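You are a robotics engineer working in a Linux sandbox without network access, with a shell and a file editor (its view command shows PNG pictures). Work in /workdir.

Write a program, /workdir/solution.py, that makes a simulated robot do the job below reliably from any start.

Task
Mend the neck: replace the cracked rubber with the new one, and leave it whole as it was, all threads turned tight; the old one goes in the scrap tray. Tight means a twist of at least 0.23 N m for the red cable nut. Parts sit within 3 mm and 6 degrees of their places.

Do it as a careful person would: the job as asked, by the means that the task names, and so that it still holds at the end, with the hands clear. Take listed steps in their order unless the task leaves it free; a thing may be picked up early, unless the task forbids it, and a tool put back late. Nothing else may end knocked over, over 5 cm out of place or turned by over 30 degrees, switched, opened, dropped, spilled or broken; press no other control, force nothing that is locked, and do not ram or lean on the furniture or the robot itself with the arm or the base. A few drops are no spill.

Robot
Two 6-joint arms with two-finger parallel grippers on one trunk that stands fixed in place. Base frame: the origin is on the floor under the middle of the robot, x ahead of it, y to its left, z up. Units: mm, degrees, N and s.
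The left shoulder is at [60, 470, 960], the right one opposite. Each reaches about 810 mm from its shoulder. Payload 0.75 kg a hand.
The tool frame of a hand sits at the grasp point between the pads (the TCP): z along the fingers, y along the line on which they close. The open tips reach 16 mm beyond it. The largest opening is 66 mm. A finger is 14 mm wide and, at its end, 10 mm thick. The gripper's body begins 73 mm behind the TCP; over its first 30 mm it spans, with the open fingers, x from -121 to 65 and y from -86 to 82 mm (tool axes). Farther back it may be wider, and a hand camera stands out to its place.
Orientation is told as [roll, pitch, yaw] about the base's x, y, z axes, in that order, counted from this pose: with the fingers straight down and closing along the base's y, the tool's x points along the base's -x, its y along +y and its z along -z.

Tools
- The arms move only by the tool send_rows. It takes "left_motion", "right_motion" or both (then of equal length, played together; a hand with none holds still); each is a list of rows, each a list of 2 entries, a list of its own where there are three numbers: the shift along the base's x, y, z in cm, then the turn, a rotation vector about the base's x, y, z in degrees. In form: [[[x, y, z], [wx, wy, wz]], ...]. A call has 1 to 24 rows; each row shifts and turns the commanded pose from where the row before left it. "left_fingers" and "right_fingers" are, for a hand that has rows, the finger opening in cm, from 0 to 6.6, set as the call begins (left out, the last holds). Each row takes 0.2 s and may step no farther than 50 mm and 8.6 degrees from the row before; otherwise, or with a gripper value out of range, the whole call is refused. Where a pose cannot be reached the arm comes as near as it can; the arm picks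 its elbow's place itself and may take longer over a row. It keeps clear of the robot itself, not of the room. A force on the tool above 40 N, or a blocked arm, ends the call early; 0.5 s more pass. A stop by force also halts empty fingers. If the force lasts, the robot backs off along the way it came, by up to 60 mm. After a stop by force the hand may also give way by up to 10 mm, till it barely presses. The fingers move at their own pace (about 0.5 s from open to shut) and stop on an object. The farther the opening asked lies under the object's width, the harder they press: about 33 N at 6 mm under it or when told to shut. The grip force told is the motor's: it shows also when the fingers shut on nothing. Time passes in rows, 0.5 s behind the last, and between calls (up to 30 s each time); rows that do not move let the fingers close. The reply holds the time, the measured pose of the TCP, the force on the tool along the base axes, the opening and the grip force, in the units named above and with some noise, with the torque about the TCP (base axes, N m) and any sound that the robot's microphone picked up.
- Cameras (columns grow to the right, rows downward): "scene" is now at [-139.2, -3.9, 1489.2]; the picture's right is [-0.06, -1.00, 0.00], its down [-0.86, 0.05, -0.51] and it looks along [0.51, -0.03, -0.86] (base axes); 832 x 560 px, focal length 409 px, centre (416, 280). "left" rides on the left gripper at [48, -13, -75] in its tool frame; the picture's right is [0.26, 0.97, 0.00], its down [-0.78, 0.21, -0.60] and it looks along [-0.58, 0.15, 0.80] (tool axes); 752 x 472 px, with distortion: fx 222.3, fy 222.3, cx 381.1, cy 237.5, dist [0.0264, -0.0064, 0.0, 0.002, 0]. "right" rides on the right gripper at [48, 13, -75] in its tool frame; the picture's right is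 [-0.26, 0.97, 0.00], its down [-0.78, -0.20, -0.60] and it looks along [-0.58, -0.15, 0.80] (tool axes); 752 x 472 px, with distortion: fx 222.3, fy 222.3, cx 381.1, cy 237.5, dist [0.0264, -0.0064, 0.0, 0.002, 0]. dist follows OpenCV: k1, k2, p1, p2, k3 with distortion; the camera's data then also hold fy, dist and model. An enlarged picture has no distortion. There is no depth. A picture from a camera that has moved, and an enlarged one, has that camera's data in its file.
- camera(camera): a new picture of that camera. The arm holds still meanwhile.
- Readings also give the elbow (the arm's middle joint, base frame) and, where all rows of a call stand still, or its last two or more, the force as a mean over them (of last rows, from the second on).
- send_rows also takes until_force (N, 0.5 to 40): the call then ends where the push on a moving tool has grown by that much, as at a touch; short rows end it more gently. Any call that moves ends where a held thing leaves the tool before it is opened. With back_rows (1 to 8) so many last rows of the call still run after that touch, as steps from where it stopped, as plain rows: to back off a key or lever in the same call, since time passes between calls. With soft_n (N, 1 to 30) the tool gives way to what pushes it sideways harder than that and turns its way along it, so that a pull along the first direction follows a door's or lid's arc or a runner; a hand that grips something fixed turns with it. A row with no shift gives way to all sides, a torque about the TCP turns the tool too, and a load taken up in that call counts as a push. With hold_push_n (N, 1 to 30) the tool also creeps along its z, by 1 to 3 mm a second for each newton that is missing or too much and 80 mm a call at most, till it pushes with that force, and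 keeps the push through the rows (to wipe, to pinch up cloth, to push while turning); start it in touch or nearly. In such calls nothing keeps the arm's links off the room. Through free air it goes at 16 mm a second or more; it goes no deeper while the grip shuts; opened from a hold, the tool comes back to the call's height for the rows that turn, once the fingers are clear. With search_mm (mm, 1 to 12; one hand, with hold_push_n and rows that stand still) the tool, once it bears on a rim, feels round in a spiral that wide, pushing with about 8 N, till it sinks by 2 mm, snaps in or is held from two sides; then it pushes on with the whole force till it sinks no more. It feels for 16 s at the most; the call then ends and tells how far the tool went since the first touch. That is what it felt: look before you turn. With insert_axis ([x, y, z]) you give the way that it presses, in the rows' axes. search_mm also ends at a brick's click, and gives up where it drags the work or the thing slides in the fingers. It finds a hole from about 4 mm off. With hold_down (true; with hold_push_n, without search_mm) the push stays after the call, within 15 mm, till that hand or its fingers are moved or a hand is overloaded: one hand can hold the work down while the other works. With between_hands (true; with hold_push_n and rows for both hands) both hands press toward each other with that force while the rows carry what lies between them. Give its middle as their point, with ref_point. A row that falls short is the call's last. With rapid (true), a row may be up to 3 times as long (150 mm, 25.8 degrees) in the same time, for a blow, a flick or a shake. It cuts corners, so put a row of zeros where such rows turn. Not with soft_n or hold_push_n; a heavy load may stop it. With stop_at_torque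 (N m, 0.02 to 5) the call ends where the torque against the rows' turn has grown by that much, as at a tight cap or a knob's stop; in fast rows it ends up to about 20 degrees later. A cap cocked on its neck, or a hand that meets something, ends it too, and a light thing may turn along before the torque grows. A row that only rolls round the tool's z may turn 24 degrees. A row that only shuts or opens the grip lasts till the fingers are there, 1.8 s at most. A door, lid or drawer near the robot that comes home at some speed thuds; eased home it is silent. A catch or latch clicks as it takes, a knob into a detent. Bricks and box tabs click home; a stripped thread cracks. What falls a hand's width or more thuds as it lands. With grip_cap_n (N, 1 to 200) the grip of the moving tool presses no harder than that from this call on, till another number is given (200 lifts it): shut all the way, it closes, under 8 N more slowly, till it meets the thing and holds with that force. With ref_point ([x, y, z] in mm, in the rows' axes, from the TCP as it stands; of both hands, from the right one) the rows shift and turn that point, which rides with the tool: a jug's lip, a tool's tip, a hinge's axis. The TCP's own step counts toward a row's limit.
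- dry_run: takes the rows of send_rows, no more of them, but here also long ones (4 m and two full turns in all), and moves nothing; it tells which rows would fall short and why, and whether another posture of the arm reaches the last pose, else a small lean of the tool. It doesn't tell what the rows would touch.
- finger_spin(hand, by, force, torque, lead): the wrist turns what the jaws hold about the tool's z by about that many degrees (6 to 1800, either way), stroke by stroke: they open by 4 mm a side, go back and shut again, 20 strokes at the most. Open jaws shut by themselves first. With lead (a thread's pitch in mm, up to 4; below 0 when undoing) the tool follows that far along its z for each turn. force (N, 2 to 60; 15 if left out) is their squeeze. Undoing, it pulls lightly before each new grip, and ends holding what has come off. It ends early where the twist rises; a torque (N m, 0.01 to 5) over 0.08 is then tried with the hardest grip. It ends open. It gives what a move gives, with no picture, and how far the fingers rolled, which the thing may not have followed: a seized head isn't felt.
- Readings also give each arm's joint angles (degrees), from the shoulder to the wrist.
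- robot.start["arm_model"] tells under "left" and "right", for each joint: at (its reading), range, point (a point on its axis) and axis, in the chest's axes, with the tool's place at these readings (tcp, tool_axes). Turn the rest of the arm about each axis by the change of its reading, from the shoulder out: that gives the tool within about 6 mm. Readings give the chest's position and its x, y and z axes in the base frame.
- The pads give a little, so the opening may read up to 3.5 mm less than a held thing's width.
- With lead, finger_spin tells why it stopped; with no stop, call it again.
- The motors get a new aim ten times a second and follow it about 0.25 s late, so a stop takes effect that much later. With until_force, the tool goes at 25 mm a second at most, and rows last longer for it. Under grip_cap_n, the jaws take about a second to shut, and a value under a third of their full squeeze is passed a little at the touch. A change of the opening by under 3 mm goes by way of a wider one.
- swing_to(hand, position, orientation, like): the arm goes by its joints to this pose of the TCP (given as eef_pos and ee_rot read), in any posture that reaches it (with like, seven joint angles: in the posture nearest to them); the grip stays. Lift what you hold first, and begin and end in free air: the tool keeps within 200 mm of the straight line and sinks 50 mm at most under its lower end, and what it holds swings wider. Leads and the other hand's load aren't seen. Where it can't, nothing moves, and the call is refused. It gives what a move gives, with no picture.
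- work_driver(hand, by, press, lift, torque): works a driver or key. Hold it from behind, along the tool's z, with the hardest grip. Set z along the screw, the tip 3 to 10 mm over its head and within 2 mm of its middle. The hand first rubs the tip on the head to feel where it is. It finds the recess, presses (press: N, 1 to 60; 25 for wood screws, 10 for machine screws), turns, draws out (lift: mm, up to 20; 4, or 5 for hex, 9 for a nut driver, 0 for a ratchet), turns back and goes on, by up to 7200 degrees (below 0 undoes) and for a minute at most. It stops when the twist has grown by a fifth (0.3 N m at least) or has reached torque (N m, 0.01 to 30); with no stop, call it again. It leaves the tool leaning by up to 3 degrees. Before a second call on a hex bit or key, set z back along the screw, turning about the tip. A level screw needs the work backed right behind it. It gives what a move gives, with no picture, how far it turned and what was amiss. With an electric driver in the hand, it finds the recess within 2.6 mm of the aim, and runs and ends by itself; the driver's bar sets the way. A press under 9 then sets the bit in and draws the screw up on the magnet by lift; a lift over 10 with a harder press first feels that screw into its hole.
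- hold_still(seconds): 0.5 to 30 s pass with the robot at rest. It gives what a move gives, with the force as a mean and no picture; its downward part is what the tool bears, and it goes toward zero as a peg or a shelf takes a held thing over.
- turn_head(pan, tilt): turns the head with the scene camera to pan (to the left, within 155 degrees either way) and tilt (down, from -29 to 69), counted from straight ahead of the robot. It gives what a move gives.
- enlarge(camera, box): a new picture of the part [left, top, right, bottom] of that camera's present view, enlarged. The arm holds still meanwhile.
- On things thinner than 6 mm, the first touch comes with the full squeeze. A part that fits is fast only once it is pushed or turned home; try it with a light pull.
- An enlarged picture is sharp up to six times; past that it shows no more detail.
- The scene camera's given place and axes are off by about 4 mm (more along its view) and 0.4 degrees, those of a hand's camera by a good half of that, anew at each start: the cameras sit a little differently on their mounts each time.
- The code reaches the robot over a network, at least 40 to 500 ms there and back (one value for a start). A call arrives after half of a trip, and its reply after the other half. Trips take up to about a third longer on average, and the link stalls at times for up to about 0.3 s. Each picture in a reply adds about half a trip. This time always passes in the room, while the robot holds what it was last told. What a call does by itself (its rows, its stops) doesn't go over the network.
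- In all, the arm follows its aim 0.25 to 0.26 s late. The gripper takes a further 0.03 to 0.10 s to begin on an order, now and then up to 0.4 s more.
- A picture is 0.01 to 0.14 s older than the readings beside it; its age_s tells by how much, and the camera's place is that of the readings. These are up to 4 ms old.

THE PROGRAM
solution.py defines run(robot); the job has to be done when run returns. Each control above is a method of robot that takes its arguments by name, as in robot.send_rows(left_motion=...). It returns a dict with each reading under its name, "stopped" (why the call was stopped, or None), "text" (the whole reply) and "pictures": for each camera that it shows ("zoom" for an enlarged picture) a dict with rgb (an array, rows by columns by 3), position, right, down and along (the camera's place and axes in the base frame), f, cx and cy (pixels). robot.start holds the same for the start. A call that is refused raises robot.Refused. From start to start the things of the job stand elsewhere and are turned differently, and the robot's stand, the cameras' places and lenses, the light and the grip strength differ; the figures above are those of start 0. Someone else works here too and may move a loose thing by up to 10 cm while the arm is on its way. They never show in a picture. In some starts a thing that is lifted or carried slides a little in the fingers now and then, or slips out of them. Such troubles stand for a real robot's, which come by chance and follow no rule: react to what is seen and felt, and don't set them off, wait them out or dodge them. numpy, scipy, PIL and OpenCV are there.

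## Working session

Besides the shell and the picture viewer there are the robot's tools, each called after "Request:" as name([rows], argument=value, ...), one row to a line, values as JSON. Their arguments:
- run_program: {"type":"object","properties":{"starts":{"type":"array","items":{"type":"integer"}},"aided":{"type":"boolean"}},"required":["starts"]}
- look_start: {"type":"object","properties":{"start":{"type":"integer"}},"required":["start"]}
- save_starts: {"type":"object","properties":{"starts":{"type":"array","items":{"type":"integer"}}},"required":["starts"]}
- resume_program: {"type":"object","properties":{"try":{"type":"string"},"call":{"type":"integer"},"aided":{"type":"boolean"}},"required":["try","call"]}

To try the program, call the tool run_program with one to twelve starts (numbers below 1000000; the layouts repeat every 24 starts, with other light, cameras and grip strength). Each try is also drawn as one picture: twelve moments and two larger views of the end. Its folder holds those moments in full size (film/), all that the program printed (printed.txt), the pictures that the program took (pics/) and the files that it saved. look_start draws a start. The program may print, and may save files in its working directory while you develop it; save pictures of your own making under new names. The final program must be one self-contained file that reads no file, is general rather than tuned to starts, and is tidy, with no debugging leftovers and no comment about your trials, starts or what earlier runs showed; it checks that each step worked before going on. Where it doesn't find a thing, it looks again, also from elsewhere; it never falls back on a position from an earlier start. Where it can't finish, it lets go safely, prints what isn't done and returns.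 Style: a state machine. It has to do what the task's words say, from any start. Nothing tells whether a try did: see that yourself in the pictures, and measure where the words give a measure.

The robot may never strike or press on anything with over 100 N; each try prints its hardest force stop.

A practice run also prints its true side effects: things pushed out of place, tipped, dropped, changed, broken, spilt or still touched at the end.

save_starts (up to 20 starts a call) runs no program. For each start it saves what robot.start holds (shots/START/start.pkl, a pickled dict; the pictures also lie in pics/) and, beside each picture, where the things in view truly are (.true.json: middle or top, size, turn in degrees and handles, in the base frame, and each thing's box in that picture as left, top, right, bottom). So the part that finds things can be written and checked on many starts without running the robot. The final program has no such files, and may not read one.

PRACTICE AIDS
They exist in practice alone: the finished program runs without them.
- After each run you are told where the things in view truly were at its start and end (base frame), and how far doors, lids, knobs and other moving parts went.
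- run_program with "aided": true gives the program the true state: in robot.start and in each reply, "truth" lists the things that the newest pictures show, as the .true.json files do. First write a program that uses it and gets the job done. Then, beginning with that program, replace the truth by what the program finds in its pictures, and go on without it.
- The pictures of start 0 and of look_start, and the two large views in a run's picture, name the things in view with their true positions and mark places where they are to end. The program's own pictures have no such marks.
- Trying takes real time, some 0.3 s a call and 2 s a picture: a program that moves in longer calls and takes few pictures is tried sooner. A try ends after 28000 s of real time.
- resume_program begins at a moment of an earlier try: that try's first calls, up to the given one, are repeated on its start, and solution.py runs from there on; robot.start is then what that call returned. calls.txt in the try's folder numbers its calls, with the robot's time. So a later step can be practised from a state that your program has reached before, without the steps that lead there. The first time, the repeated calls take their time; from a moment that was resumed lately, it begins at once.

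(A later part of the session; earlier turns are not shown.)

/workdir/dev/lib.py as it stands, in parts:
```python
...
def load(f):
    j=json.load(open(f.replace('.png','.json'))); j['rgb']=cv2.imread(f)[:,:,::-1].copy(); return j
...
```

```bash
cd /workdir; for s in 17 13 7; do echo "--- $s"; grep -E "Setback|roll stop|wriggle|pull|bad hold|lay |fetch |held" runs/014_start$s/log.txt | grep -v "== " | cut -c1-200; done
```

```text
--- 17
70 t125 pull [-0.5 -0.2  0.3]
76 t135 pull [-0.4 -0.1  1.1]
82 t146 pull [ 1.3 -0.5  7.9]
83 t148 pull [ 1.7 -0.2 21.3]
87 t156 held cable nut [-1.2 -0.7 -0.8] [ 0.7  1.1 57. ] 2.34
87 t156 lay cable nut [ 328. -268.  740.] right (0, 0) 1.0 1.0
102 t183 held bushing [-0.2 -0.2  0.1] [ 4.1  0.1 56.9] 1.67
102 t183 lay bushing [318.   2. 740.] right (12, 0) 1.0 1.0
118 t212 held head plate [ 0.5 -0.   0.8] [-0.2 -0.1 57. ] 2.31
118 t212 lay head plate [378.  22. 740.] right (12, 0) 1.0 1.0
133 t241 held rubber [-0.3  0.1 -0.4] [ 0.  -0.9 57. ] 2.41
133 t241 lay rubber [488. -18. 740.] right (12, 0) 1.0 1.0
148 t270 held neck disc [0.5 0.1 1.1] [ 0.2  0.1 57. ] 2.13
148 t270 lay neck disc [458.  52. 740.] right (22, 0) 1.0 0.81
168 t313 fetch rubber [493.8 -92.  740. ] left (46, -30)
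184 t346 held rubber [-0.7 -0.2  0.2] [ 0.   1.7 57. ] 2.43
184 t346 lay rubber [308.  62. 740.] left (46, -55) 0.0 0.0
188 t358 fetch rubber [307.1  62.2 740. ] right (12, 15)
202 t390 held rubber [-0.8  0.   0.2] [-0.9 -0.6 57. ] 2.33
204 t398 wriggle rubber 10.18 [-0.3 -0.1  2.8]
211 t408 fetch neck disc [459.6  51.8 740. ] right (22, 0)
221 t427 Setback in fetch: stopped in row 15 (right hand): the held thing left the tool; the commanded pose is now the measured one
235 t445 fetch neck disc [453.  56. 740.] right (22, 0)
248 t473 held neck disc [-0.3 -0.   1.5] [-0.4 -0.3 57. ] 2.2
251 t482 wriggle neck disc 12.75 [-0.2  1.2  0.2]
256 t492 Setback in put_on: 6.609999999999999 is not a number from 0 to 6.6
261 t497 fetch rubber [489.7 -15.5 740. ] right (12, 0)
273 t519 held rubber [ 1.4 -0.2  2.6] [ 0.4  0.3 57. ] 2.38
277 t530 wriggle rubber 11.88 [-1.1  1.1  1.1]
284 t540 fetch head plate [378.8  21.2 740. ] right (12, 0)
296 t561 held head plate [-1.3 -0.   0.2] [-0.6  0.1 57. ] 2.25
298 t569 wriggle head plate 13.25 [-0.2  0.8 -0.3]
303 t577 Setback in put_on: 6.609999999999999 is not a number from 0 to 6.6
308 t582 fetch bushing [318.2   1.4 740. ] right (12, 0)
320 t604 held bushing [-1.3  0.1  1.1] [-1.1 -0.7 57. ] 1.93
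323 t613 wriggle bushing 12.54 [-0.4  0.1  0.5]
330 t622 fetch cable nut [ 326.2 -269.   740. ] right (0, 0)
342 t644 held cable nut [ 1.6 -0.1  0.4] [ 0.2 -0.7 57. ] 2.47
345 t654 wriggle cable nut 8.88 [ 1.3 -1.1  1.1]
374 t698 pull [-0.6 -0.2  2.2]
415 t775 roll stop stopped in row 7 (right hand): the torque grew by the amount asked; the commanded pose is now the measured one
420 t783 roll stop stopped in row 5 (right hand): the torque grew by the amount asked; the commanded pose is now the measured one
--- 13
71 t132 pull [-0.3  0.   0.3]
77 t142 pull [ 0.  -0.1 11. ]
78 t144 pull [ 0.   0.3 20.5]
80 t149 Setback in lay_down: stopped in row 15 (left hand): the held thing left the tool; the commanded pose is now the measured one
102 t183 held bushing [-0.9  0.  -0.2] [-0.4  0.3 57. ] 2.1
102 t183 lay bushing [472. 174. 740.] left (12, 0) 1.0 1.0
117 t212 held head plate [-1.   0.2 -0.1] [-0.2 -0.5 57. ] 2.46
117 t212 lay head plate [532. 134. 740.] left (12, 0) 1.0 0.98
132 t243 held rubber [ 0.   0.1 -0.4] [-0.7  0.4 57. ] 2.4
132 t243 lay rubber [322. -76. 740.] left (12, 0) 1.0 1.0
148 t275 held neck disc [-0.9  0.1 -0.3] [-0.4  0.2 57. ] 2.16
148 t275 lay neck disc [302.  44. 740.] left (12, -30) 1.0 1.0
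167 t318 fetch rubber [574.5 -43.5 740. ] right (22, 0)
182 t350 held rubber [ 1.2 -0.1 -3. ] [-0.9  0.3 57. ] 2.38
184 t358 wriggle rubber 5.63 [ 0.1 -0.5  7.4]
184 t358 Setback in put_on: the rubber missed the rod
188 t363 held rubber [ 0.1  0.  -0.1] [ 0.  -0.1 57. ] 2.38
193 t376 wriggle rubber 13.3 [ 0.   0.2 -0.3]
200 t387 Setback in put_on: the neck does not look as it should
206 t400 fetch neck disc [303.3  43.5 740. ] left (12, -30)
218 t424 held neck disc [-2.9  0.2  1.3] [-2.2 -0.2 57. ] 2.04
220 t432 wriggle neck disc 0.46 [ 2.7 -2.  12.7]
220 t432 Setback in put_on: the neck disc missed the rod
224 t437 held neck disc [-0.3 -0.   0.3] [ 3.2 -0.1 56.9] 2.16
227 t447 wriggle neck disc 14.08 [-1.8  0.3 -1.1]
234 t457 fetch rubber [322.1 -76.2 740. ] left (12, 0)
247 t482 held rubber [-2.9  0.2  0.4] [-0.9 -0.6 57. ] 2.38
250 t492 wriggle rubber 9.55 [-0.4 -0.4  3.4]
257 t502 fetch head plate [533.  133.3 740. ] left (12, 0)
270 t526 held head plate [-0.   0.1  0.5] [ 0.4  0.1 57. ] 2.24
273 t536 wriggle head plate 16.91 [-0.8  0.4 -3.9]
280 t546 fetch bushing [472.7 173.  740. ] left (12, 0)
292 t568 held bushing [0.1 0.  0.7] [ 1.1 -0.1 57. ] 2.1
294 t577 wriggle bushing 14.23 [-1.2  0.1 -1.2]
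301 t586 fetch cable nut [435.  214.5 740. ] left (3, 45)
314 t614 held cable nut [6.7 0.7 0.6] [-23.7  -3.3  51.7] 1.95
314 t614 bad hold True 6.31 24.32 25.71
317 t618 held cable nut [ 0.4  0.5 -0.4] [-1.1 -2.2 56.9] 2.04
317 t618 lay cable nut [472. 164. 740.] left (3, 0) 1.0 1.0
321 t630 fetch cable nut [474.9 163.2 740. ] left (3, 0)
334 t653 held cable nut [6.3 0.7 0.2] [-21.3  -2.6  52.8] 1.76
334 t653 bad hold True 5.46 21.08 22.99
337 t658 held cable nut [ 0.6  0.1 -0.3] [-2.  -0.7 57. ] 1.97
337 t658 lay cable nut [472. 164. 740.] left (3, 0) 1.0 1.0
341 t669 fetch cable nut [475.7 161.1 740. ] left (3, 0)
354 t691 held cable nut [0.8 0.2 0.1] [ 0.7  0.5 57. ] 1.91
358 t702 wriggle cable nut 3.96 [0.6 0.  6.1]
364 t709 Setback in put_on: the cable nut does not sit in its place
373 t719 Setback in take_stock: it cannot be made out whether the cable nut is on the rod
382 t730 Setback in take_stock: it cannot be made out whether the cable nut is on the rod
391 t741 Setback in take_stock: it cannot be made out whether the cable nut is on the rod
400 t753 Setback in take_stock: it cannot be made out whether the cable nut is on the rod
409 t763 Setback in take_stock: it cannot be made out whether the cable nut is on the rod
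418 t774 Setback in take_stock: it cannot be made out whether the cable nut is on the rod
--- 7
70 t131 pull [-0.2 -0.3  1.3]
76 t143 pull [ 0.8 -0.3  8.8]
77 t145 pull [ 0.9  0.  24. ]
81 t154 held cable nut [ 0.4 -0.4  0.2] [ 1.5 -0.9 57. ] 2.37
81 t154 lay cable nut [ 334.7 -165.3  740. ] right (0, -30) 1.0 1.0
97 t186 held bushing [-0.   0.1  0.7] [ 0.6  0.1 57. ] 2.24
97 t186 lay bushing [ 294.7 -135.3  740. ] right (12, -55) 1.0 1.0
112 t216 held head plate [-0.1 -0.1 -0. ] [-0.  0. 57.] 2.45
112 t216 lay head plate [324.7 104.7 740. ] right (12, 0) 1.0 0.98
124 t242 Setback in take_off: stopped in row 10 (right hand): the held thing left the tool; the commanded pose is now the measured one
140 t268 held rubber [ 0.4 -0.  -0.6] [ 0.2 -0.4 57. ] 2.51
140 t268 lay rubber [ 294.7 -215.3  740. ] right (12, -55) 1.0 1.0
157 t305 held neck disc [1.8 0.7 0.2] [ 0.2 -0.3 57. ] 2.24
157 t305 lay neck disc [494.7  84.7 740. ] left (12, 0) 1.0 1.0
184 t362 fetch rubber [418.1  96.5 740. ] left (12, 0)
200 t394 held rubber [1.9 0.6 0.9] [ 0.6  0.4 57. ] 2.33
204 t406 wriggle rubber 5.7 [-0.3 -1.1  7.3]
204 t406 Setback in put_on: the rubber missed the rod
208 t410 held rubber [ 0.1 -0.  -0.1] [-0.   0.2 57. ] 2.32
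211 t420 wriggle rubber 8.67 [-0.9 -1.3  4.3]
218 t431 fetch neck disc [495.   84.3 740. ] left (12, 0)
231 t456 held neck disc [ 0.8  0.6 -2.2] [-0.7 -0.  57. ] 2.28
236 t468 wriggle neck disc 12.32 [-0.9 -1.1  0.7]
243 t479 fetch rubber [ 296.2 -212.1  740. ] right (12, -30)
256 t508 held rubber [1.  0.  0.3] [-0.7 -0.6 57. ] 2.34
258 t516 wriggle rubber 16.15 [-1.2 -1.5 -3.2]
265 t526 fetch head plate [325.7 105.7 740. ] right (12, 0)
277 t549 held head plate [ 0.6 -0.  -0.1] [-0.4  0.1 57. ] 2.39
280 t558 wriggle head plate 12.68 [-0.3 -0.1  0.3]
285 t567 Setback in put_on: 6.609999999999999 is not a number from 0 to 6.6
290 t571 fetch bushing [ 295.6 -133.2  740. ] right (12, -45)
303 t598 held bushing [-0.7  0.1  0.8] [-1.3 -0.7 57. ] 2.03
305 t606 wriggle bushing 14.73 [-1.  -0.5 -1.7]
312 t614 fetch cable nut [ 335.1 -164.4  740. ] right (0, -15)
324 t638 held cable nut [ 0.  -0.4  0.5] [ 0.6  0.9 57. ] 2.36
326 t647 wriggle cable nut 7.1 [0.1 1.  2.9]
354 t692 pull [0.1 0.  3.9]
395 t775 roll stop stopped in row 7 (right hand): the torque grew by the amount asked; the commanded pose is now the measured one
402 t786 roll stop stopped in row 4 (right hand): the torque grew by the amount asked; the commanded pose is now the measured one
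```

```bash
cd /workdir && sed -n '/^78 /,/^92 /p;/^299 /,/^384 /p' runs/014_start13/log.txt | cut -c1-170 | grep -v "neck 0" ; ls runs/014_start13 | grep fit_03[0-9] | tr '\n' ' '
```

```text
78 t144   mv [ 0  0 13] err [ 0.   0.3 -3.5] 0.5 F [-1  1 -1] op 28.4
78 t144 pull [ 0.   0.3 20.5]
78 t144 == carry
78 t144 == lay_down
80 t149 Setback in lay_down: stopped in row 15 (left hand): the held thing left the tool; the commanded pose is now the measured one
80 t149 == recover
81 t150 == take_stock
83 t154   mv [ -30 -112    1] err [-1.5  0.5  5.1] 0.3 F [-4  7 -2] op 43.9
85 t155 top cable nut [ 0.4 -0.   4.6] [ 0.3 -0.  57. ] 0.07 0.0
87 t158   mv [ 1  0 -3] err [-0.1 -0.7 -0. ] 0.1 F [ 1 -1  1] op 65.6
89 t159 top bushing [-0.1  0.   0.5] [-0.2  0.3 57. ] 0.95 1.0
89 t159 == search
90 t164   mv [-183  377  135] err [ 0.6 -0.4  3.7] 1.2 F [-1  0 -1] op 65.6
91 t164 tray [371. 150.   0.] 174 0.96
91 t164 spot cable nut [435.  214.5   0. ] 0.82
91 t164 == plan
91 t164 == take_off
93 t170   mv [ 181 -376 -139] err [ 0.6  1.8 -7.2] 0.9 F [ 1 -2  2] op 65.6
95 t171 top bushing [-0.1  0.1  0.6] [-0.4  0.9 57. ] 0.93 1.0
96 t174   mv [  0  -2 -28] err [-0.6  1.1 -1.3] 0.3 F [-1  0  0] op 36.1
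97 t176   mv [  1  -1 -16] err [ 0.4 -0.3 -0.3] 0.2 F [0 1 1] op 36.1
99 t180   mv [ 0  0 51] err [-0.3 -0.3 -9.1] 0.7 F [ 5 -5  0] op 20.8
99 t180 == carry
99 t180 == lay_down
101 t183   mv [ 40 151   9] err [ 0.9 -1.2 -2.8] 0.2 F [ 1 -1 -1] op 20.8
102 t183 held bushing [-0.9  0.  -0.2] [-0.4  0.3 57. ] 2.1
102 t183 lay bushing [472. 174. 740.] left (12, 0) 1.0 1.0
103 t188   mv [   0    0 -171] err [0.9 0.3 3.1] 0.6 F [-2  1 -1] op 20.8
104 t190   mv [ -1   0 -17] err [ 0.6 -1.   2.3] 0.2 F [-1  0  2] op 20.8
106 t195   mv [  0   0 185] err [-1.7 -0.2 -4. ] 0.8 F [-2  2 -1] op 35.7
106 t195 == plan
106 t195 == take_off
108 t199   mv [ -41 -147    4] err [-2.  -0.5  1.5] 0.2 F [-4  4 -2] op 35.7
110 t200 top head plate [ 0.  -0.  -0.2] [ 0.   0.3 57. ] 0.96 0.92
111 t202   mv [  2   0 -50] err [ 0.3 -1.2 -2. ] 0.2 F [-2  2 -1] op 65.5
112 t205   mv [  0   1 -13] err [-0.3 -1.  -1.5] 0.1 F [ 2 -4  0] op 65.5
114 t209   mv [ 0  0 64] err [-0.8  1.1 -9.4] 0.9 F [ 0 -1 -2] op 55.5
114 t209 == carry
114 t209 == lay_down
116 t212   mv [101 110  11] err [-1.   0.3 -5.6] 0.8 F [-2  0 -2] op 55.5
117 t212 held head plate [-1.   0.2 -0.1] [-0.2 -0.5 57. ] 2.46
117 t212 lay head plate [532. 134. 740.] left (12, 0) 1.0 0.98
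118 t217   mv [   2   -1 -169] err [0.1 0.  2.4] 0.3 F [-4  3  0] op 55.5
119 t219   mv [  0   0 -16] err [ 0.9 -0.7  2.6] 0.4 F [ 0 -1  2] op 55.5
121 t224   mv [  0   0 186] err [ 0.3  0.6 -2. ] 0.1 F [-3  2 -3] op 66.3
121 t224 == plan
121 t224 == take_off
123 t228   mv [-104 -108    2] err [ 1.9 -1.3  2.7] 0.6 F [ 3 -4  1] op 66.3
125 t229 top rubber [ 0.1 -0.1 -0.4] [-0.2  0.2 57. ] 0.95 0.94
126 t232   mv [ -1   0 -62] err [-0.1  1.6 -0.5] 0.1 F [-1  0  0] op 62.0
127 t234   mv [  0  -2 -19] err [-0.7  1.3  0.8] 0.3 F [-2  2  0] op 62.0
129 t239   mv [ 0  0 78] err [ 0.5 -0.8 -7. ] 0.4 F [ 4 -5  1] op 46.5
129 t239 == carry
129 t239 == lay_down
131 t243   mv [-110 -100    7] err [-1.   0.4  0.2] 0.7 F [-1  2 -2] op 46.5
132 t243 held rubber [ 0.   0.1 -0.4] [-0.7  0.4 57. ] 2.4
132 t243 lay rubber [322. -76. 740.] left (12, 0) 1.0 1.0
133 t247   mv [  -1    1 -173] err [ 0.1 -0.5 -0. ] 0.2 F [ 3 -5  0] op 46.5
134 t249   mv [  0   1 -14] err [ 0.2 -0.   1.5] 0.1 F [1 0 0] op 46.5
136 t254   mv [  0   0 185] err [ 0.  -0.4 -4.5] 0.1 F [ 2 -6  1] op 61.5
136 t254 == plan
136 t254 == take_off
138 t258   mv [109 102   5] err [ 0.7 -1.1 -5.7] 0.5 F [ 3 -3  1] op 61.5
140 t259 top neck disc [ 0.1  0.1 -0.3] [-1.3 -1.1 57. ] 0.98 1.0
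141 t262   mv [ -1   1 -71] err [0.7 0.  1.7] 0.2 F [ 0  0 -1] op 66.0
142 t264   mv [ -1   0 -14] err [ 0.9 -0.4  3.4] 0.3 F [ 2 -4 -1] op 66.0
143 t266   mv [-1  0 -3] err [-0.7  1.5 -1.4] 0.2 F [-3  4 -2] op 66.0
145 t270   mv [ 0  0 90] err [ 1.1 -1.1 -4.4] 0.3 F [ 4 -6  1] op 55.9
145 t270 == carry
145 t270 == lay_down
147 t275   mv [-129   20    4] err [ 0.1 -0.8  1.1] 0.4 F [ 0 -1 -1] op 55.9
148 t275 held neck disc [-0.9  0.1 -0.3] [-0.4  0.2 57. ] 2.16
148 t275 lay neck disc [302.  44. 740.] left (12, -30) 1.0 1.0
149 t279   mv [  -1    4 -176] err [-0.2  1.1  0.7] 0.4 F [-1  1  0] op 55.9
150 t282   mv [  0  -1 -15] err [ 1.3 -0.4  0.9] 0.2 F [ 0  0 -1] op 55.9
152 t287   mv [  0   0 188] err [-0.5  0.2 -0.3] 0.3 F [ 0 -1 -1] op 66.0
152 t287 == plan
152 t287 == take_off
154 t291   mv [129 -20   0] err [-0.1  0.2  2.1] 0.1 F [-1  1  0] op 66.0
156 t292 top cracked rubber [ 0.1 -0.1 -0.6] [-0.4  0.3 57. ] 0.91 1.0
157 t296   mv [  0  -1 -87] err [-0.3  0.9 -2. ] 0.2 F [-2  4  0] op 61.9
158 t298   mv [  0  -1 -17] err [ 0.8 -0.7 -1.3] 0.2 F [ 1 -1  0] op 61.9
160 t303   mv [  0   0 105] err [ 0.6  0.7 -2.5] 0.4 F [-2  3 -2] op 46.6
160 t303 == carry
160 t303 == drop_in_tray
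162 t306   mv [-61 128   2] err [-0.2 -1.2  2.2] 0.5 F [ 0  1 -2] op 46.6
163 t306 tray [371. 153.   0.] 174 0.88
164 t310   mv [   2    3 -153] err [ 0.6  0.  -0.7] 0.2 F [ 2 -2 -1] op 46.6
165 t313   mv [ -1   0 -31] err [-0.4 -0.2  1.7] 0.3 F [0 2 0] op 46.6
167 t318   mv [  0   0 181] err [-1.3  0.7 -0.4] 0.2 F [ 0  0 -1] op 55.4
167 t318 == plan
167 t318 == fetch
167 t318 fetch rubber [574.5 -43.5 740. ] right (22, 0)
168 t322   mv [-123  248  135] err [-0.9  0.3  3.4] 1.3 F [ 0  0 -1] op 55.4
170 t328   mv [ 325  357 -139] err [ -0.9  -1.8 -20. ] 1.4 F [ 0 -1 -2] op 66.2
172 t332   mv [   1    2 -115] err [1.9 0.8 9. ] 0.7 F [-3 -4  1] op 62.1
173 t332 spot rubber [578.7 -45.9   0. ] 1.0
173 t332 fit [578.4 -46.6 743.9] 1.0
174 t335   mv [  2  -4 -36] err [ 0.8 -0.2 -1.9] 0.1 F [2 1 0] op 62.1
175 t337   mv [ -1   0 -17] err [0.9 0.1 3.9] 0.1 F [-6 -5  1] op 62.1
176 t338   mv [-1  0 -4] err [ 0.8 -0.2  0.9] 0.1 F [3 3 0] op 62.1
178 t345   mv [  0   0 181] err [  0.1   0.  -13. ] 2.4 F [8 7 0] op 46.3
178 t345 == carry
178 t345 == put_on
179 t346   mv [ 0  0 13] err [ -0.3  -0.3 -14.7] 0.1 F [ 1  2 -2] op 46.3
181 t350   mv [-147   71   12] err [ -1.2   1.4 -13.1] 1.1 F [5 7 0] op 46.3
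182 t350 held rubber [ 1.2 -0.1 -3. ] [-0.9  0.3 57. ] 2.38
183 t353   mv [-1 -2  0] err [-0.2 -0.   0.5] 0.2 F [ 0 -1 -2] op 46.3
184 t358 wriggle rubber 5.63 [ 0.1 -0.5  7.4]
184 t358 Setback in put_on: the rubber missed the rod
184 t358 == recover
185 t360   mv [ 0  0 25] err [-0.8  0.5 -1. ] 0.2 F [-2 -1 -2] op 46.3
185 t360 == carry
185 t360 == put_on
187 t363   mv [1 0 1] err [ 0.3  0.6 -2.1] 0.4 F [5 7 1] op 46.3
188 t363 held rubber [ 0.1  0.  -0.1] [ 0.  -0.1 57. ] 2.38
189 t366   mv [ -1  -2 -14] err [0.7 0.6 5.3] 0.7 F [3 4 0] op 46.3
190 t368   mv [-1 -1 -5] err [ 0.3 -0.1  3.6] 0.3 F [3 3 0] op 46.3
191 t369   mv [ 0  0 -4] err [-0.3  0.3  5. ] 0.4 F [1 2 1] op 46.3
192 t371   mv [ 0  0 -5] err [-0.7 -0.3  5.3] 0.1 F [-1  0  0] op 46.3
193 t376 wriggle rubber 13.3 [ 0.   0.2 -0.3]
194 t380   mv [  0   0 -69] err [0.7 1.5 2.5] 0.3 F [0 1 0] op 46.3
196 t384   mv [  0   0 101] err [-0.1 -0.6 -3.6] 0.3 F [0 0 0] op 62.4
198 t386   mv [0 1 3] err [ 0.2 -0.1 -2.4] 0.3 F [0 0 0] op 62.4
200 t387 Setback in put_on: the neck does not look as it should
200 t387 == recover
201 t388 == take_stock
202 t393   mv [-182 -424  137] err [-3.1 -2.   6.4] 1.7 F [0 0 0] op 62.4
204 t399   mv [ 183 -376 -137] err [ -1.3   2.6 -10. ] 1.4 F [0 2 0] op 55.4
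206 t400 top rubber [ 0.2 -0.1 -0.7] [-0.1  0.3 57. ] 1.0 0.97
206 t400 == plan
206 t400 == fetch
206 t400 fetch neck disc [303.3  43.5 740. ] left (12, -30)
208 t405   mv [-126   15   10] err [ 1.5 -2.7 -3.6] 0.2 F [ 3 -5  1] op 66.0
210 t409   mv [  -1    3 -133] err [0.6 0.  4.1] 0.3 F [0 0 0] op 66.0
211 t409 spot neck disc [303.3  43.5   0. ] 1.0
211 t409 fit [304.8  42.3 736.8] 0.85
212 t412   mv [ -1   1 -45] err [-1.4  0.8 -0.6] 0.4 F [0 0 0] op 66.0
213 t414   mv [  1  -1 -11] err [-0.3  0.2 -0.1] 0.2 F [-1  2 -1] op 66.0
215 t420   mv [  0   0 190] err [ 0.5 -0.7 -2.5] 0.2 F [ 1 -3  0] op 55.3
215 t420 == carry
215 t420 == put_on
217 t424   mv [126 -16   2] err [ 0.3  0.9 -1.4] 0.2 F [ 1  0 -1] op 55.3
218 t424 held neck disc [-2.9  0.2  1.3] [-2.2 -0.2 57. ] 2.04
219 t427   mv [  2  -4 -23] err [ 0.3 -0.5  0.8] 0.2 F [ 2 -4  1] op 55.3
220 t432 wriggle neck disc 0.46 [ 2.7 -2.  12.7]
220 t432 Setback in put_on: the neck disc missed the rod
220 t432 == recover
221 t434   mv [ 0  0 26] err [-0.4  0.  -1.9] 0.1 F [ 0  0 -1] op 55.3
221 t434 == carry
221 t434 == put_on
223 t437   mv [-5  6  2] err [ 0.4 -1.1 -6. ] 0.5 F [ 3 -4  0] op 55.3
224 t437 held neck disc [-0.3 -0.   0.3] [ 3.2 -0.1 56.9] 2.16
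225 t440   mv [  1  -1 -18] err [-1.7 -0.6 -0.4] 0.2 F [-3  4 -3] op 55.3
226 t442   mv [2 1 0] err [-0.2  0.4 -0. ] 0.2 F [1 0 0] op 55.3
227 t447 wriggle neck disc 14.08 [-1.8  0.3 -1.1]
228 t450   mv [  2   0 -52] err [-2.4  0.5  1.9] 0.5 F [-3  2  6] op 55.3
230 t454   mv [ 0  0 90] err [0.8 0.  0.6] 0.3 F [-1  0 -1] op 66.0
232 t456   mv [-1  3 -2] err [ 0.6 -0.6  2.5] 0.6 F [ 1 -3  0] op 66.0
234 t457 top neck disc [ 0.1  0.  -0.2] [-1.1 -0.6 57. ] 0.98 1.0
234 t457 == plan
234 t457 == fetch
234 t457 fetch rubber [322.1 -76.2 740. ] left (12, 0)
236 t461   mv [-111 -100   -3] err [-2.6  0.8  0.6] 0.9 F [-2  6 -2] op 66.0
238 t465   mv [   2   -1 -136] err [ 0.6  0.1 -0. ] 0.2 F [-4  5  0] op 61.9
239 t465 spot rubber [323.6 -76.2   0. ] 1.0
239 t465 fit [324.3 -78.3 739.3] 0.98
240 t468   mv [  1  -1 -32] err [0.4 0.1 0.9] 0.3 F [-2  6  0] op 61.9
241 t470   mv [  0   0 -20] err [ 0.5  0.3 -2. ] 0.2 F [ 3 -4 -1] op 61.9
242 t472   mv [-1  0  2] err [ 0.1  0.8 -1.7] 0.2 F [ 4 -7 -1] op 61.9
244 t478   mv [  0   0 188] err [-0.6 -0.2  2.2] 2.2 F [ 3 -5  1] op 46.7
244 t478 == carry
244 t478 == put_on
246 t482   mv [108 103  -6] err [1.8 1.6 2.5] 0.4 F [-3  5 -2] op 46.7
247 t482 held rubber [-2.9  0.2  0.4] [-0.9 -0.6 57. ] 2.38
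248 t485   mv [ -1  -4 -25] err [-0.6  0.2 -5.4] 0.6 F [ 2 -2 -1] op 46.7
249 t486   mv [1 0 5] err [ 0.6 -0.6  0.9] 0.5 F [ 4 -5  0] op 46.7
250 t492 wriggle rubber 9.55 [-0.4 -0.4  3.4]
251 t495   mv [  0   0 -47] err [-1.  -0.8  3.6] 0.3 F [-4  3  0] op 46.7
253 t499   mv [ 0  0 79] err [0.  0.1 0.2] 0.1 F [-3  4 -2] op 62.7
255 t501   mv [-1  4  0] err [ 0.9 -0.3 -2.9] 0.2 F [ 0 -1 -2] op 62.7
257 t502 top rubber [ 0.1 -0.1 -0.3] [-0.1  0.1 57. ] 1.0 0.94
257 t502 == plan
257 t502 == fetch
257 t502 fetch head plate [533.  133.3 740. ] left (12, 0)
259 t506   mv [101 108   2] err [ 1.2 -0.7  4.8] 0.5 F [ 2 -1  0] op 62.7
261 t510   mv [  -1    1 -141] err [-0.9  0.7 -2.1] 0.4 F [ 0  1 -1] op 66.1
262 t510 spot head plate [531.5 134.8   0. ] 1.0
262 t510 fit [532.9 134.9 740.6] 0.96
263 t513   mv [  0   1 -32] err [0.2 0.1 1.5] 0.4 F [ 2 -1 -1] op 66.1
264 t515   mv [  0   0 -17] err [ 0.2 -1.1  2.9] 0.2 F [-5  3  0] op 66.1
265 t516   mv [ 0  1 -3] err [-0.5 -0.6  1.3] 0.2 F [ 0  0 -2] op 66.1
267 t523   mv [  0   0 183] err [ 0.4 -1.  -3.9] 0.4 F [ 6 -5  1] op 55.6
267 t523 == carry
267 t523 == put_on
269 t526   mv [-102 -109    4] err [-0.9  0.1  0.5] 0.2 F [-3  4 -2] op 55.6
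270 t526 held head plate [-0.   0.1  0.5] [ 0.4  0.1 57. ] 2.24
271 t530   mv [  1  -1 -20] err [ 0.9 -1.4  3.6] 0.5 F [ 3 -4  1] op 55.6
272 t531   mv [-1  1 -4] err [-0.3 -0.3 -0.2] 0.1 F [-2  3 -2] op 55.6
273 t536 wriggle head plate 16.91 [-0.8  0.4 -3.9]
274 t539   mv [  1   0 -24] err [-0.9 -0.   1.3] 0.4 F [-3  4  6] op 55.6
276 t542   mv [ 0  0 62] err [-0.4  0.6 -4.5] 0.4 F [-2  2 -2] op 66.0
278 t545   mv [0 1 4] err [-0.4  0.1 -1.2] 0.2 F [-1  1 -1] op 66.0
280 t546 top head plate [ 0.1  0.  -0.1] [-0.2  0.1 57. ] 0.96 0.92
280 t546 == plan
280 t546 == fetch
280 t546 fetch bushing [472.7 173.  740. ] left (12, 0)
282 t550   mv [ 42 148   1] err [0.6 0.1 0.9] 0.3 F [ 0  0 -1] op 66.0
284 t554   mv [   0    0 -137] err [ 0.1  0.8 -0.2] 0.1 F [1 0 0] op 36.2
285 t554 spot bushing [471.2 174.5   0. ] 1.0
285 t554 fit [472.3 174.1 740.3] 0.89
286 t556   mv [ -1   0 -33] err [-1.   0.2 -0.9] 0.3 F [-1  1  0] op 36.2
287 t558   mv [  1   0 -16] err [ 1.4  0.1 -0. ] 0.3 F [1 0 1] op 36.2
289 t564   mv [  0   0 185] err [ 0.9 -1.8  1.3] 0.3 F [ 1 -1  0] op 20.4
289 t564 == carry
289 t564 == put_on
291 t568   mv [ -44 -148   -1] err [-0.2  0.6 -0.2] 0.1 F [-1  1 -2] op 20.4
292 t568 held bushing [0.1 0.  0.7] [ 1.1 -0.1 57. ] 2.1
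293 t572   mv [  1  -2 -21] err [ 0.9 -0.8 -1.2] 0.3 F [ 2 -2  0] op 20.4
294 t577 wriggle bushing 14.23 [-1.2  0.1 -1.2]
295 t579   mv [  1   0 -15] err [-1.2 -0.3  3. ] 0.1 F [-4  4  4] op 20.4
297 t582   mv [ 0  0 50] err [-0.4  1.2 -2.7] 0.3 F [ 0  0 -2] op 35.6
299 t584   mv [0 2 3] err [ 0.3 -0.7 -0.2] 0.2 F [ 3 -4  1] op 35.6
299 t584   mv [0 2 3] err [ 0.3 -0.7 -0.2] 0.2 F [ 3 -4  1] op 35.6
301 t586 top bushing [-0.1 -0.1  0.2] [-0.5  0.7 57. ] 0.99 1.0
301 t586 top bushing [-0.1 -0.1  0.2] [-0.5  0.7 57. ] 0.99 1.0
301 t586 == plan
301 t586 == plan
301 t586 == fetch
301 t586 == fetch
301 t586 fetch cable nut [435.  214.5 740. ] left (3, 45)
301 t586 fetch cable nut [435.  214.5 740. ] left (3, 45)
303 t592   mv [  2 191   1] err [ 0.4 -1.   1.2] 0.4 F [ 3 -3  1] op 35.6
303 t592   mv [  2 191   1] err [ 0.4 -1.   1.2] 0.4 F [ 3 -3  1] op 35.6
305 t595   mv [   0    1 -138] err [0.6 0.7 0.2] 0.4 F [ 1 -1  0] op 43.7
305 t595   mv [   0    1 -138] err [0.6 0.7 0.2] 0.4 F [ 1 -1  0] op 43.7
306 t595 spot cable nut [435.  214.5   0. ] 0.98
306 t595 spot cable nut [435.  214.5   0. ] 0.98
306 t595 fit [438.7 216.  734.3] 0.78
306 t595 fit [438.7 216.  734.3] 0.78
307 t598   mv [  4   1 -36] err [-0.3  1.4 -0. ] 0.3 F [-2  0  0] op 43.7
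307 t598   mv [  4   1 -36] err [-0.3  1.4 -0. ] 0.3 F [-2  0  0] op 43.7
308 t600   mv [  0  -1 -20] err [-0.1  0.3  4.5] 0.8 F [-7  6 12] op 42.5
308 t600   mv [  0  -1 -20] err [-0.1  0.3  4.5] 0.8 F [-7  6 12] op 42.5
309 t602   mv [ 0  0 -4] err [0.  0.2 4.3] 0.9 F [-9  6 14] op 42.2
309 t602   mv [ 0  0 -4] err [0.  0.2 4.3] 0.9 F [-9  6 14] op 42.2
311 t608   mv [  0   0 188] err [ 0.1 -0.6 -1.8] 0.3 F [-2  1 -2] op 28.5
311 t608   mv [  0   0 188] err [ 0.1 -0.6 -1.8] 0.3 F [-2  1 -2] op 28.5
311 t608 == carry
311 t608 == carry
311 t608 == put_on
311 t608 == put_on
313 t614   mv [  -9 -189    2] err [ 1.8 -0.3 -5. ] 0.3 F [ 5 -5  2] op 28.5
313 t614   mv [  -9 -189    2] err [ 1.8 -0.3 -5. ] 0.3 F [ 5 -5  2] op 28.5
314 t614 held cable nut [6.7 0.7 0.6] [-23.7  -3.3  51.7] 1.95
314 t614 held cable nut [6.7 0.7 0.6] [-23.7  -3.3  51.7] 1.95
314 t614 bad hold True 6.31 24.32 25.71
314 t614 bad hold True 6.31 24.32 25.71
314 t614 == lay_down
314 t614 == lay_down
316 t618   mv [ 38 140   5] err [ 1.   0.6 -0.6] 0.4 F [ 2 -1 -1] op 28.5
316 t618   mv [ 38 140   5] err [ 1.   0.6 -0.6] 0.4 F [ 2 -1 -1] op 28.5
317 t618 held cable nut [ 0.4  0.5 -0.4] [-1.1 -2.2 56.9] 2.04
317 t618 held cable nut [ 0.4  0.5 -0.4] [-1.1 -2.2 56.9] 2.04
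317 t618 lay cable nut [472. 164. 740.] left (3, 0) 1.0 1.0
317 t618 lay cable nut [472. 164. 740.] left (3, 0) 1.0 1.0
318 t623   mv [  -3    0 -164] err [ 0.5 -0.3  0.4] 0.3 F [ 2 -1  0] op 28.5
318 t623   mv [  -3    0 -164] err [ 0.5 -0.3  0.4] 0.3 F [ 2 -1  0] op 28.5
319 t625   mv [ -1   0 -14] err [-0.5  0.6 -2.7] 0.3 F [0 0 0] op 28.5
319 t625   mv [ -1   0 -14] err [-0.5  0.6 -2.7] 0.3 F [0 0 0] op 28.5
321 t630   mv [  0   0 181] err [-0.2 -0.8  0.5] 0.3 F [-2  1 -2] op 43.8
321 t630   mv [  0   0 181] err [-0.2 -0.8  0.5] 0.3 F [-2  1 -2] op 43.8
321 t630 == plan
321 t630 == plan
321 t630 == fetch
321 t630 == fetch
321 t630 fetch cable nut [474.9 163.2 740. ] left (3, 0)
321 t630 fetch cable nut [474.9 163.2 740. ] left (3, 0)
323 t633   mv [ 5 -1 -1] err [-1.4 -1.9  0.2] 0.4 F [-1  1 -1] op 43.8
323 t633   mv [ 5 -1 -1] err [-1.4 -1.9  0.2] 0.4 F [-1  1 -1] op 43.8
325 t636   mv [   1    2 -137] err [ 0.2 -1.7  0.6] 0.1 F [ 2 -1  0] op 43.8
325 t636   mv [   1    2 -137] err [ 0.2 -1.7  0.6] 0.1 F [ 2 -1  0] op 43.8
326 t636 spot cable nut [467.4 169.2   0. ] 0.94
326 t636 spot cable nut [467.4 169.2   0. ] 0.94
326 t636 fit [469.9 167.6 733.4] 1.0
326 t636 fit [469.9 167.6 733.4] 1.0
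327 t639   mv [ -6   6 -37] err [-1.1 -0.2  0.6] 0.1 F [ 1 -1  0] op 43.8
327 t639   mv [ -6   6 -37] err [-1.1 -0.2  0.6] 0.1 F [ 1 -1  0] op 43.8
328 t641   mv [  1   0 -21] err [-0.1 -0.3  4.7] 0.9 F [-6  4  7] op 43.8
328 t641   mv [  1   0 -21] err [-0.1 -0.3  4.7] 0.9 F [-6  4  7] op 43.8
329 t643   mv [ 0  0 -5] err [-0.1 -0.4  4.7] 0.9 F [-5  4 12] op 43.8
329 t643   mv [ 0  0 -5] err [-0.1 -0.4  4.7] 0.9 F [-5  4 12] op 43.8
331 t649   mv [  0   0 189] err [ 1.7 -0.3 -5. ] 0.3 F [ 5 -3  1] op 28.5
331 t649   mv [  0   0 189] err [ 1.7 -0.3 -5. ] 0.3 F [ 5 -3  1] op 28.5
331 t649 == carry
331 t649 == carry
331 t649 == put_on
331 t649 == put_on
333 t653   mv [ -42 -139    5] err [ 1.3  0.2 -3.5] 0.4 F [0 0 0] op 28.5
333 t653   mv [ -42 -139    5] err [ 1.3  0.2 -3.5] 0.4 F [0 0 0] op 28.5
334 t653 held cable nut [6.3 0.7 0.2] [-21.3  -2.6  52.8] 1.76
334 t653 held cable nut [6.3 0.7 0.2] [-21.3  -2.6  52.8] 1.76
334 t653 bad hold True 5.46 21.08 22.99
334 t653 bad hold True 5.46 21.08 22.99
334 t653 == lay_down
334 t653 == lay_down
336 t658   mv [ 38 140   4] err [-0.3  1.3 -1.4] 0.5 F [ 1 -1  0] op 28.5
336 t658   mv [ 38 140   4] err [-0.3  1.3 -1.4] 0.5 F [ 1 -1  0] op 28.5
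337 t658 held cable nut [ 0.6  0.1 -0.3] [-2.  -0.7 57. ] 1.97
337 t658 held cable nut [ 0.6  0.1 -0.3] [-2.  -0.7 57. ] 1.97
337 t658 lay cable nut [472. 164. 740.] left (3, 0) 1.0 1.0
337 t658 lay cable nut [472. 164. 740.] left (3, 0) 1.0 1.0
338 t662   mv [   0   -2 -163] err [-0.   0.5 -2.5] 0.2 F [ 0  0 -2] op 28.5
338 t662   mv [   0   -2 -163] err [-0.   0.5 -2.5] 0.2 F [ 0  0 -2] op 28.5
339 t664   mv [  0   0 -11] err [ 0.6 -1.2  0.6] 0.5 F [ 1  0 -1] op 28.5
339 t664   mv [  0   0 -11] err [ 0.6 -1.2  0.6] 0.5 F [ 1  0 -1] op 28.5
341 t669   mv [  0   0 178] err [ 0.3 -0.2 -0. ] 0.3 F [ 1 -1  0] op 43.4
341 t669   mv [  0   0 178] err [ 0.3 -0.2 -0. ] 0.3 F [ 1 -1  0] op 43.4
341 t669 == plan
341 t669 == plan
341 t669 == fetch
341 t669 == fetch
341 t669 fetch cable nut [475.7 161.1 740. ] left (3, 0)
341 t669 fetch cable nut [475.7 161.1 740. ] left (3, 0)
343 t671   mv [ 3 -1  0] err [-0.8 -1.2  0.9] 0.2 F [-2  1 -1] op 43.4
343 t671   mv [ 3 -1  0] err [-0.8 -1.2  0.9] 0.2 F [-2  1 -1] op 43.4
345 t675   mv [   1    1 -138] err [-0.2  0.9  0.3] 0.3 F [-4  2  0] op 43.4
345 t675   mv [   1    1 -138] err [-0.2  0.9  0.3] 0.3 F [-4  2  0] op 43.4
346 t675 spot cable nut [469.7 164.1   0. ] 1.0
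346 t675 spot cable nut [469.7 164.1   0. ] 1.0
346 t675 fit [471.9 163.5 733.2] 1.0
346 t675 fit [471.9 163.5 733.2] 1.0
347 t677   mv [ -4   2 -37] err [-0.2 -0.3 -2. ] 0.2 F [-2  2  0] op 43.4
347 t677   mv [ -4   2 -37] err [-0.2 -0.3 -2. ] 0.2 F [-2  2  0] op 43.4
348 t679   mv [  0   0 -18] err [ 0.3 -0.5  4.9] 0.7 F [-7  5  4] op 43.4
348 t679   mv [  0   0 -18] err [ 0.3 -0.5  4.9] 0.7 F [-7  5  4] op 43.4
349 t681   mv [ 0  1 -5] err [ 1.4 -1.4  4.8] 0.9 F [-6  5  8] op 43.5
349 t681   mv [ 0  1 -5] err [ 1.4 -1.4  4.8] 0.9 F [-6  5  8] op 43.5
351 t687   mv [  0   0 189] err [ 0.3 -0.5 -1.9] 0.1 F [-1  0 -1] op 28.7
351 t687   mv [  0   0 189] err [ 0.3 -0.5 -1.9] 0.1 F [-1  0 -1] op 28.7
351 t687 == carry
351 t687 == carry
351 t687 == put_on
351 t687 == put_on
353 t691   mv [ -42 -136    2] err [-1.  -0.  -1.8] 0.5 F [-4  5 -1] op 28.7
353 t691   mv [ -42 -136    2] err [-1.  -0.  -1.8] 0.5 F [-4  5 -1] op 28.7
354 t691 held cable nut [0.8 0.2 0.1] [ 0.7  0.5 57. ] 1.91
354 t691 held cable nut [0.8 0.2 0.1] [ 0.7  0.5 57. ] 1.91
355 t694   mv [  1  -1 -16] err [ 2.9 -1.1 -2.7] 0.2 F [ 4 -4  0] op 28.7
355 t694   mv [  1  -1 -16] err [ 2.9 -1.1 -2.7] 0.2 F [ 4 -4  0] op 28.7
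356 t695   mv [-3  1  3] err [ 0.9  1.1 -4.2] 0.3 F [-1  2 -2] op 28.7
356 t695   mv [-3  1  3] err [ 0.9  1.1 -4.2] 0.3 F [-1  2 -2] op 28.7
357 t697   mv [-1 -1  4] err [ 0.5  0.4 -0.1] 0.2 F [-3  5 -2] op 28.7
357 t697   mv [-1 -1  4] err [ 0.5  0.4 -0.1] 0.2 F [-3  5 -2] op 28.7
358 t702 wriggle cable nut 3.96 [0.6 0.  6.1]
358 t702 wriggle cable nut 3.96 [0.6 0.  6.1]
360 t705   mv [ 0  0 22] err [ 0.1 -0.3 -6.7] 0.1 F [ 7 -8  0] op 43.4
360 t705   mv [ 0  0 22] err [ 0.1 -0.3 -6.7] 0.1 F [ 7 -8  0] op 43.4
362 t708   mv [-1  2  8] err [-0.4  0.5 -0.3] 0.1 F [-1  2 -2] op 43.4
362 t708   mv [-1  2  8] err [-0.4  0.5 -0.3] 0.1 F [-1  2 -2] op 43.4
364 t709 top cable nut [-0.2  0.3 -1.5] [ 0.3  0.1 57. ] 0.25 0.47
364 t709 top cable nut [-0.2  0.3 -1.5] [ 0.3  0.1 57. ] 0.25 0.47
364 t709 Setback in put_on: the cable nut does not sit in its place
364 t709 Setback in put_on: the cable nut does not sit in its place
364 t709 == recover
364 t709 == recover
365 t710 == take_stock
365 t710 == take_stock
367 t714   mv [ 1  0 -1] err [ 0.6 -1.2  0.1] 0.2 F [ 4 -4  1] op 43.4
367 t714   mv [ 1  0 -1] err [ 0.6 -1.2  0.1] 0.2 F [ 4 -4  1] op 43.4
369 t715 top cable nut [-0.3  0.5 -1.2] [ 0.5 -0.  57. ] 0.21 0.5
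369 t715 top cable nut [-0.3  0.5 -1.2] [ 0.5 -0.  57. ] 0.21 0.5
371 t718   mv [-1  1 -2] err [0.  0.1 0.3] 0.2 F [ 4 -6  1] op 65.7
371 t718   mv [-1  1 -2] err [0.  0.1 0.3] 0.2 F [ 4 -6  1] op 65.7
373 t719 top bushing [-0.6 -0.1  0.3] [ 0.2 -0.3 57. ] 0.29 0.14
373 t719 top bushing [-0.6 -0.1  0.3] [ 0.2 -0.3 57. ] 0.29 0.14
373 t719 Setback in take_stock: it cannot be made out whether the cable nut is on the rod
373 t719 Setback in take_stock: it cannot be made out whether the cable nut is on the rod
373 t719 == recover
373 t719 == recover
374 t721 == take_stock
374 t721 == take_stock
376 t725   mv [ 0  0 -1] err [-0.5 -0.1  1.8] 0.2 F [-3  3 -1] op 43.6
376 t725   mv [ 0  0 -1] err [-0.5 -0.1  1.8] 0.2 F [-3  3 -1] op 43.6
378 t726 top cable nut [-0.1  0.3 -1.7] [ 0.2  0.1 57. ] 0.28 0.44
378 t726 top cable nut [-0.1  0.3 -1.7] [ 0.2  0.1 57. ] 0.28 0.44
380 t729   mv [ 0  0 -1] err [-0.2 -0.3  0.7] 0.3 F [-3  4 -1] op 65.6
380 t729   mv [ 0  0 -1] err [-0.2 -0.3  0.7] 0.3 F [-3  4 -1] op 65.6
382 t730 top bushing [-0.4 -0.2  0.4] [ 0.5 -0.  57. ] 0.33 0.08
382 t730 top bushing [-0.4 -0.2  0.4] [ 0.5 -0.  57. ] 0.33 0.08
382 t730 Setback in take_stock: it cannot be made out whether the cable nut is on the rod
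382 t730 Setback in take_stock: it cannot be made out whether the cable nut is on the rod
382 t730 == recover
382 t730 == recover
383 t732 == take_stock
383 t732 == take_stock
385 t735   mv [-1  1 -1] err [-0.9 -0.7 -1.3] 0.2 F [ 4 -6  1] op 43.5
385 t735   mv [-1  1 -1] err [-0.9 -0.7 -1.3] 0.2 F [ 4 -6  1] op 43.5
387 t736 top cable nut [-0.1  0.4 -1.3] [ 0.1  0.2 57. ] 0.26 0.47
387 t736 top cable nut [-0.1  0.4 -1.3] [ 0.1  0.2 57. ] 0.26 0.47
389 t740   mv [1 1 3] err [ 0.3 -0.3 -0.3] 0.3 F [ 4 -5  2] op 65.6
389 t740   mv [1 1 3] err [ 0.3 -0.3 -0.3] 0.3 F [ 4 -5  2] op 65.6
391 t741 top bushing [-0.4 -0.1  0.7] [ 0.5  0.  57. ] 0.29 0.06
391 t741 top bushing [-0.4 -0.1  0.7] [ 0.5  0.  57. ] 0.29 0.06
391 t741 Setback in take_stock: it cannot be made out whether the cable nut is on the rod
391 t741 Setback in take_stock: it cannot be made out whether the cable nut is on the rod
391 t741 == recover
391 t741 == recover
392 t743 == take_stock
392 t743 == take_stock
394 t747   mv [0 0 0] err [-0.5 -0.6  1.5] 0.2 F [ 2 -3  1] op 43.6
394 t747   mv [0 0 0] err [-0.5 -0.6  1.5] 0.2 F [ 2 -3  1] op 43.6
396 t749 top cable nut [-0.1  0.3 -2. ] [ 0.4  0.1 57. ] 0.27 0.53
396 t749 top cable nut [-0.1  0.3 -2. ] [ 0.4  0.1 57. ] 0.27 0.53
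398 t752   mv [ 1  0 -4] err [-0.7 -0.2  0.7] 0.2 F [-2  2 -1] op 65.6
398 t752   mv [ 1  0 -4] err [-0.7 -0.2  0.7] 0.2 F [-2  2 -1] op 65.6
400 t753 top bushing [-0.7  0.1  1. ] [ 0.4 -0.3 57. ] 0.28 0.03
400 t753 top bushing [-0.7  0.1  1. ] [ 0.4 -0.3 57. ] 0.28 0.03
400 t753 Setback in take_stock: it cannot be made out whether the cable nut is on the rod
400 t753 Setback in take_stock: it cannot be made out whether the cable nut is on the rod
400 t753 == recover
400 t753 == recover
401 t754 == take_stock
401 t754 == take_stock
403 t758   mv [ 1  0 -1] err [-0.5  0.7 -0.5] 0.3 F [-2  2 -2] op 43.5
403 t758   mv [ 1  0 -1] err [-0.5  0.7 -0.5] 0.3 F [-2  2 -2] op 43.5
405 t759 top cable nut [-0.3  0.5 -1.4] [ 0.4 -0.  57. ] 0.23 0.47
405 t759 top cable nut [-0.3  0.5 -1.4] [ 0.4 -0.  57. ] 0.23 0.47
407 t762   mv [0 0 1] err [ 0.  -0.4 -3. ] 0.1 F [ 5 -6  1] op 65.5
407 t762   mv [0 0 1] err [ 0.  -0.4 -3. ] 0.1 F [ 5 -6  1] op 65.5
409 t763 top bushing [-0.4 -0.2  0.2] [ 0.4  0.1 57. ] 0.33 0.08
409 t763 top bushing [-0.4 -0.2  0.2] [ 0.4  0.1 57. ] 0.33 0.08
409 t763 Setback in take_stock: it cannot be made out whether the cable nut is on the rod
409 t763 Setback in take_stock: it cannot be made out whether the cable nut is on the rod
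409 t763 == recover
409 t763 == recover
410 t765 == take_stock
410 t765 == take_stock
412 t768   mv [0 0 1] err [0.4 0.1 0.9] 0.2 F [-1  1 -1] op 43.6
412 t768   mv [0 0 1] err [0.4 0.1 0.9] 0.2 F [-1  1 -1] op 43.6
414 t770 top cable nut [-0.2  0.5 -1.1] [ 0.2 -0.1 57. ] 0.28 0.47
414 t770 top cable nut [-0.2  0.5 -1.1] [ 0.2 -0.1 57. ] 0.28 0.47
416 t773   mv [-1  0  0] err [ 0.2  1.5 -3. ] 0.3 F [-1  1 -1] op 65.6
416 t773   mv [-1  0  0] err [ 0.2  1.5 -3. ] 0.3 F [-1  1 -1] op 65.6
418 t774 top bushing [-0.5 -0.1  0.8] [ 0.5  0.  57. ] 0.32 0.0
418 t774 top bushing [-0.5 -0.1  0.8] [ 0.5  0.  57. ] 0.32 0.0
418 t774 Setback in take_stock: it cannot be made out whether the cable nut is on the rod
418 t774 Setback in take_stock: it cannot be made out whether the cable nut is on the rod
418 t774 == give_up
418 t774 == give_up
420 t780   mv [-182  374  137] err [-3.3  1.   5.5] 1.7 F [-1  1 -1] op 65.6
420 t780   mv [-182  374  137] err [-3.3  1.   5.5] 1.7 F [-1  1 -1] op 65.6
421 t781 Not done: the neck is not whole with the new rubber; the nut is not tight
421 t781 Not done: the neck is not whole with the new rubber; the nut is not tight
fit_0301_044.jpg fit_0301_045.jpg fit_0306_046.jpg fit_0314_047.jpg fit_0326_048.jpg fit_0334_049.jpg fit_0346_050.jpg fit_0354_051.jpg fit_0364_052.jpg fit_0364_053.jpg fit_0369_054.jpg fit_0369_055.jpg fit_0373_056.jpg fit_0373_057.jpg fit_0378_058.jpg fit_0378_059.jpg fit_0382_060.jpg fit_0382_061.jpg fit_0387_062.jpg fit_0387_063.jpg fit_0391_064.jpg fit_0391_065.jpg fit_0396_066.jpg fit_0396_067.jpg 
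```

```bash
cd /workdir && cat > dev/tr.py <<'E'
import pickle,sys,numpy as np
L=pickle.load(open(sys.argv[1]+'/log.pkl','rb')); name=sys.argv[2]; a,b=map(int,sys.argv[3:5]); last=None
for i,e in enumerate(L[a:b],a):
    T=e.get('truth') or []
    if isinstance(T,dict): T=T['things']
    for t in T:
        if name in t['name']:
            x=(t.get('centre'),t.get('yaw'),t.get('tilt'))
            if name!='rubber' and name!='disc':
                if x!=last: print(i,*x)
                last=x
            else: print(i,*x)
E
python3 dev/tr.py runs/014_start13 nut 70 400
```

```text
70 [435.0, 23.0, 904.0] 95.0 0
76 [435.0, 23.0, 905.0] -85.0 1
77 [435.0, 22.0, 915.0] -86.0 1
78 [436.0, 23.0, 925.0] -86.0 1
79 [436.0, 23.0, 924.0] -86.0 1
80 [444.0, 214.0, 748.0] -151.0 180
310 [446.0, 212.0, 749.0] -151.0 179
311 [445.0, 209.0, 935.0] -152.0 179
312 [445.0, 209.0, 936.0] -152.0 179
313 [439.0, 21.0, 933.0] 146.0 173
316 [477.0, 161.0, 937.0] 160.0 179
318 [476.0, 162.0, 774.0] 161.0 179
319 [475.0, 163.0, 757.0] 161.0 179
320 [474.0, 165.0, 748.0] 161.0 180
330 [476.0, 163.0, 749.0] 161.0 179
331 [476.0, 161.0, 933.0] 160.0 179
332 [477.0, 161.0, 932.0] 160.0 179
333 [437.0, 23.0, 935.0] 145.0 172
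334 [438.0, 22.0, 935.0] 145.0 172
336 [474.0, 163.0, 936.0] 160.0 179
338 [476.0, 163.0, 771.0] 161.0 180
339 [476.0, 161.0, 760.0] 161.0 180
340 [476.0, 161.0, 748.0] 161.0 180
350 [477.0, 160.0, 749.0] 161.0 180
351 [475.0, 158.0, 936.0] 159.0 180
353 [435.0, 23.0, 936.0] 145.0 173
355 [438.0, 21.0, 918.0] 145.0 180
356 [436.0, 24.0, 916.0] 145.0 180
357 [435.0, 23.0, 921.0] 145.0 180
358 [436.0, 22.0, 914.0] 145.0 179
359 [435.0, 23.0, 897.0] 145.0 180
```

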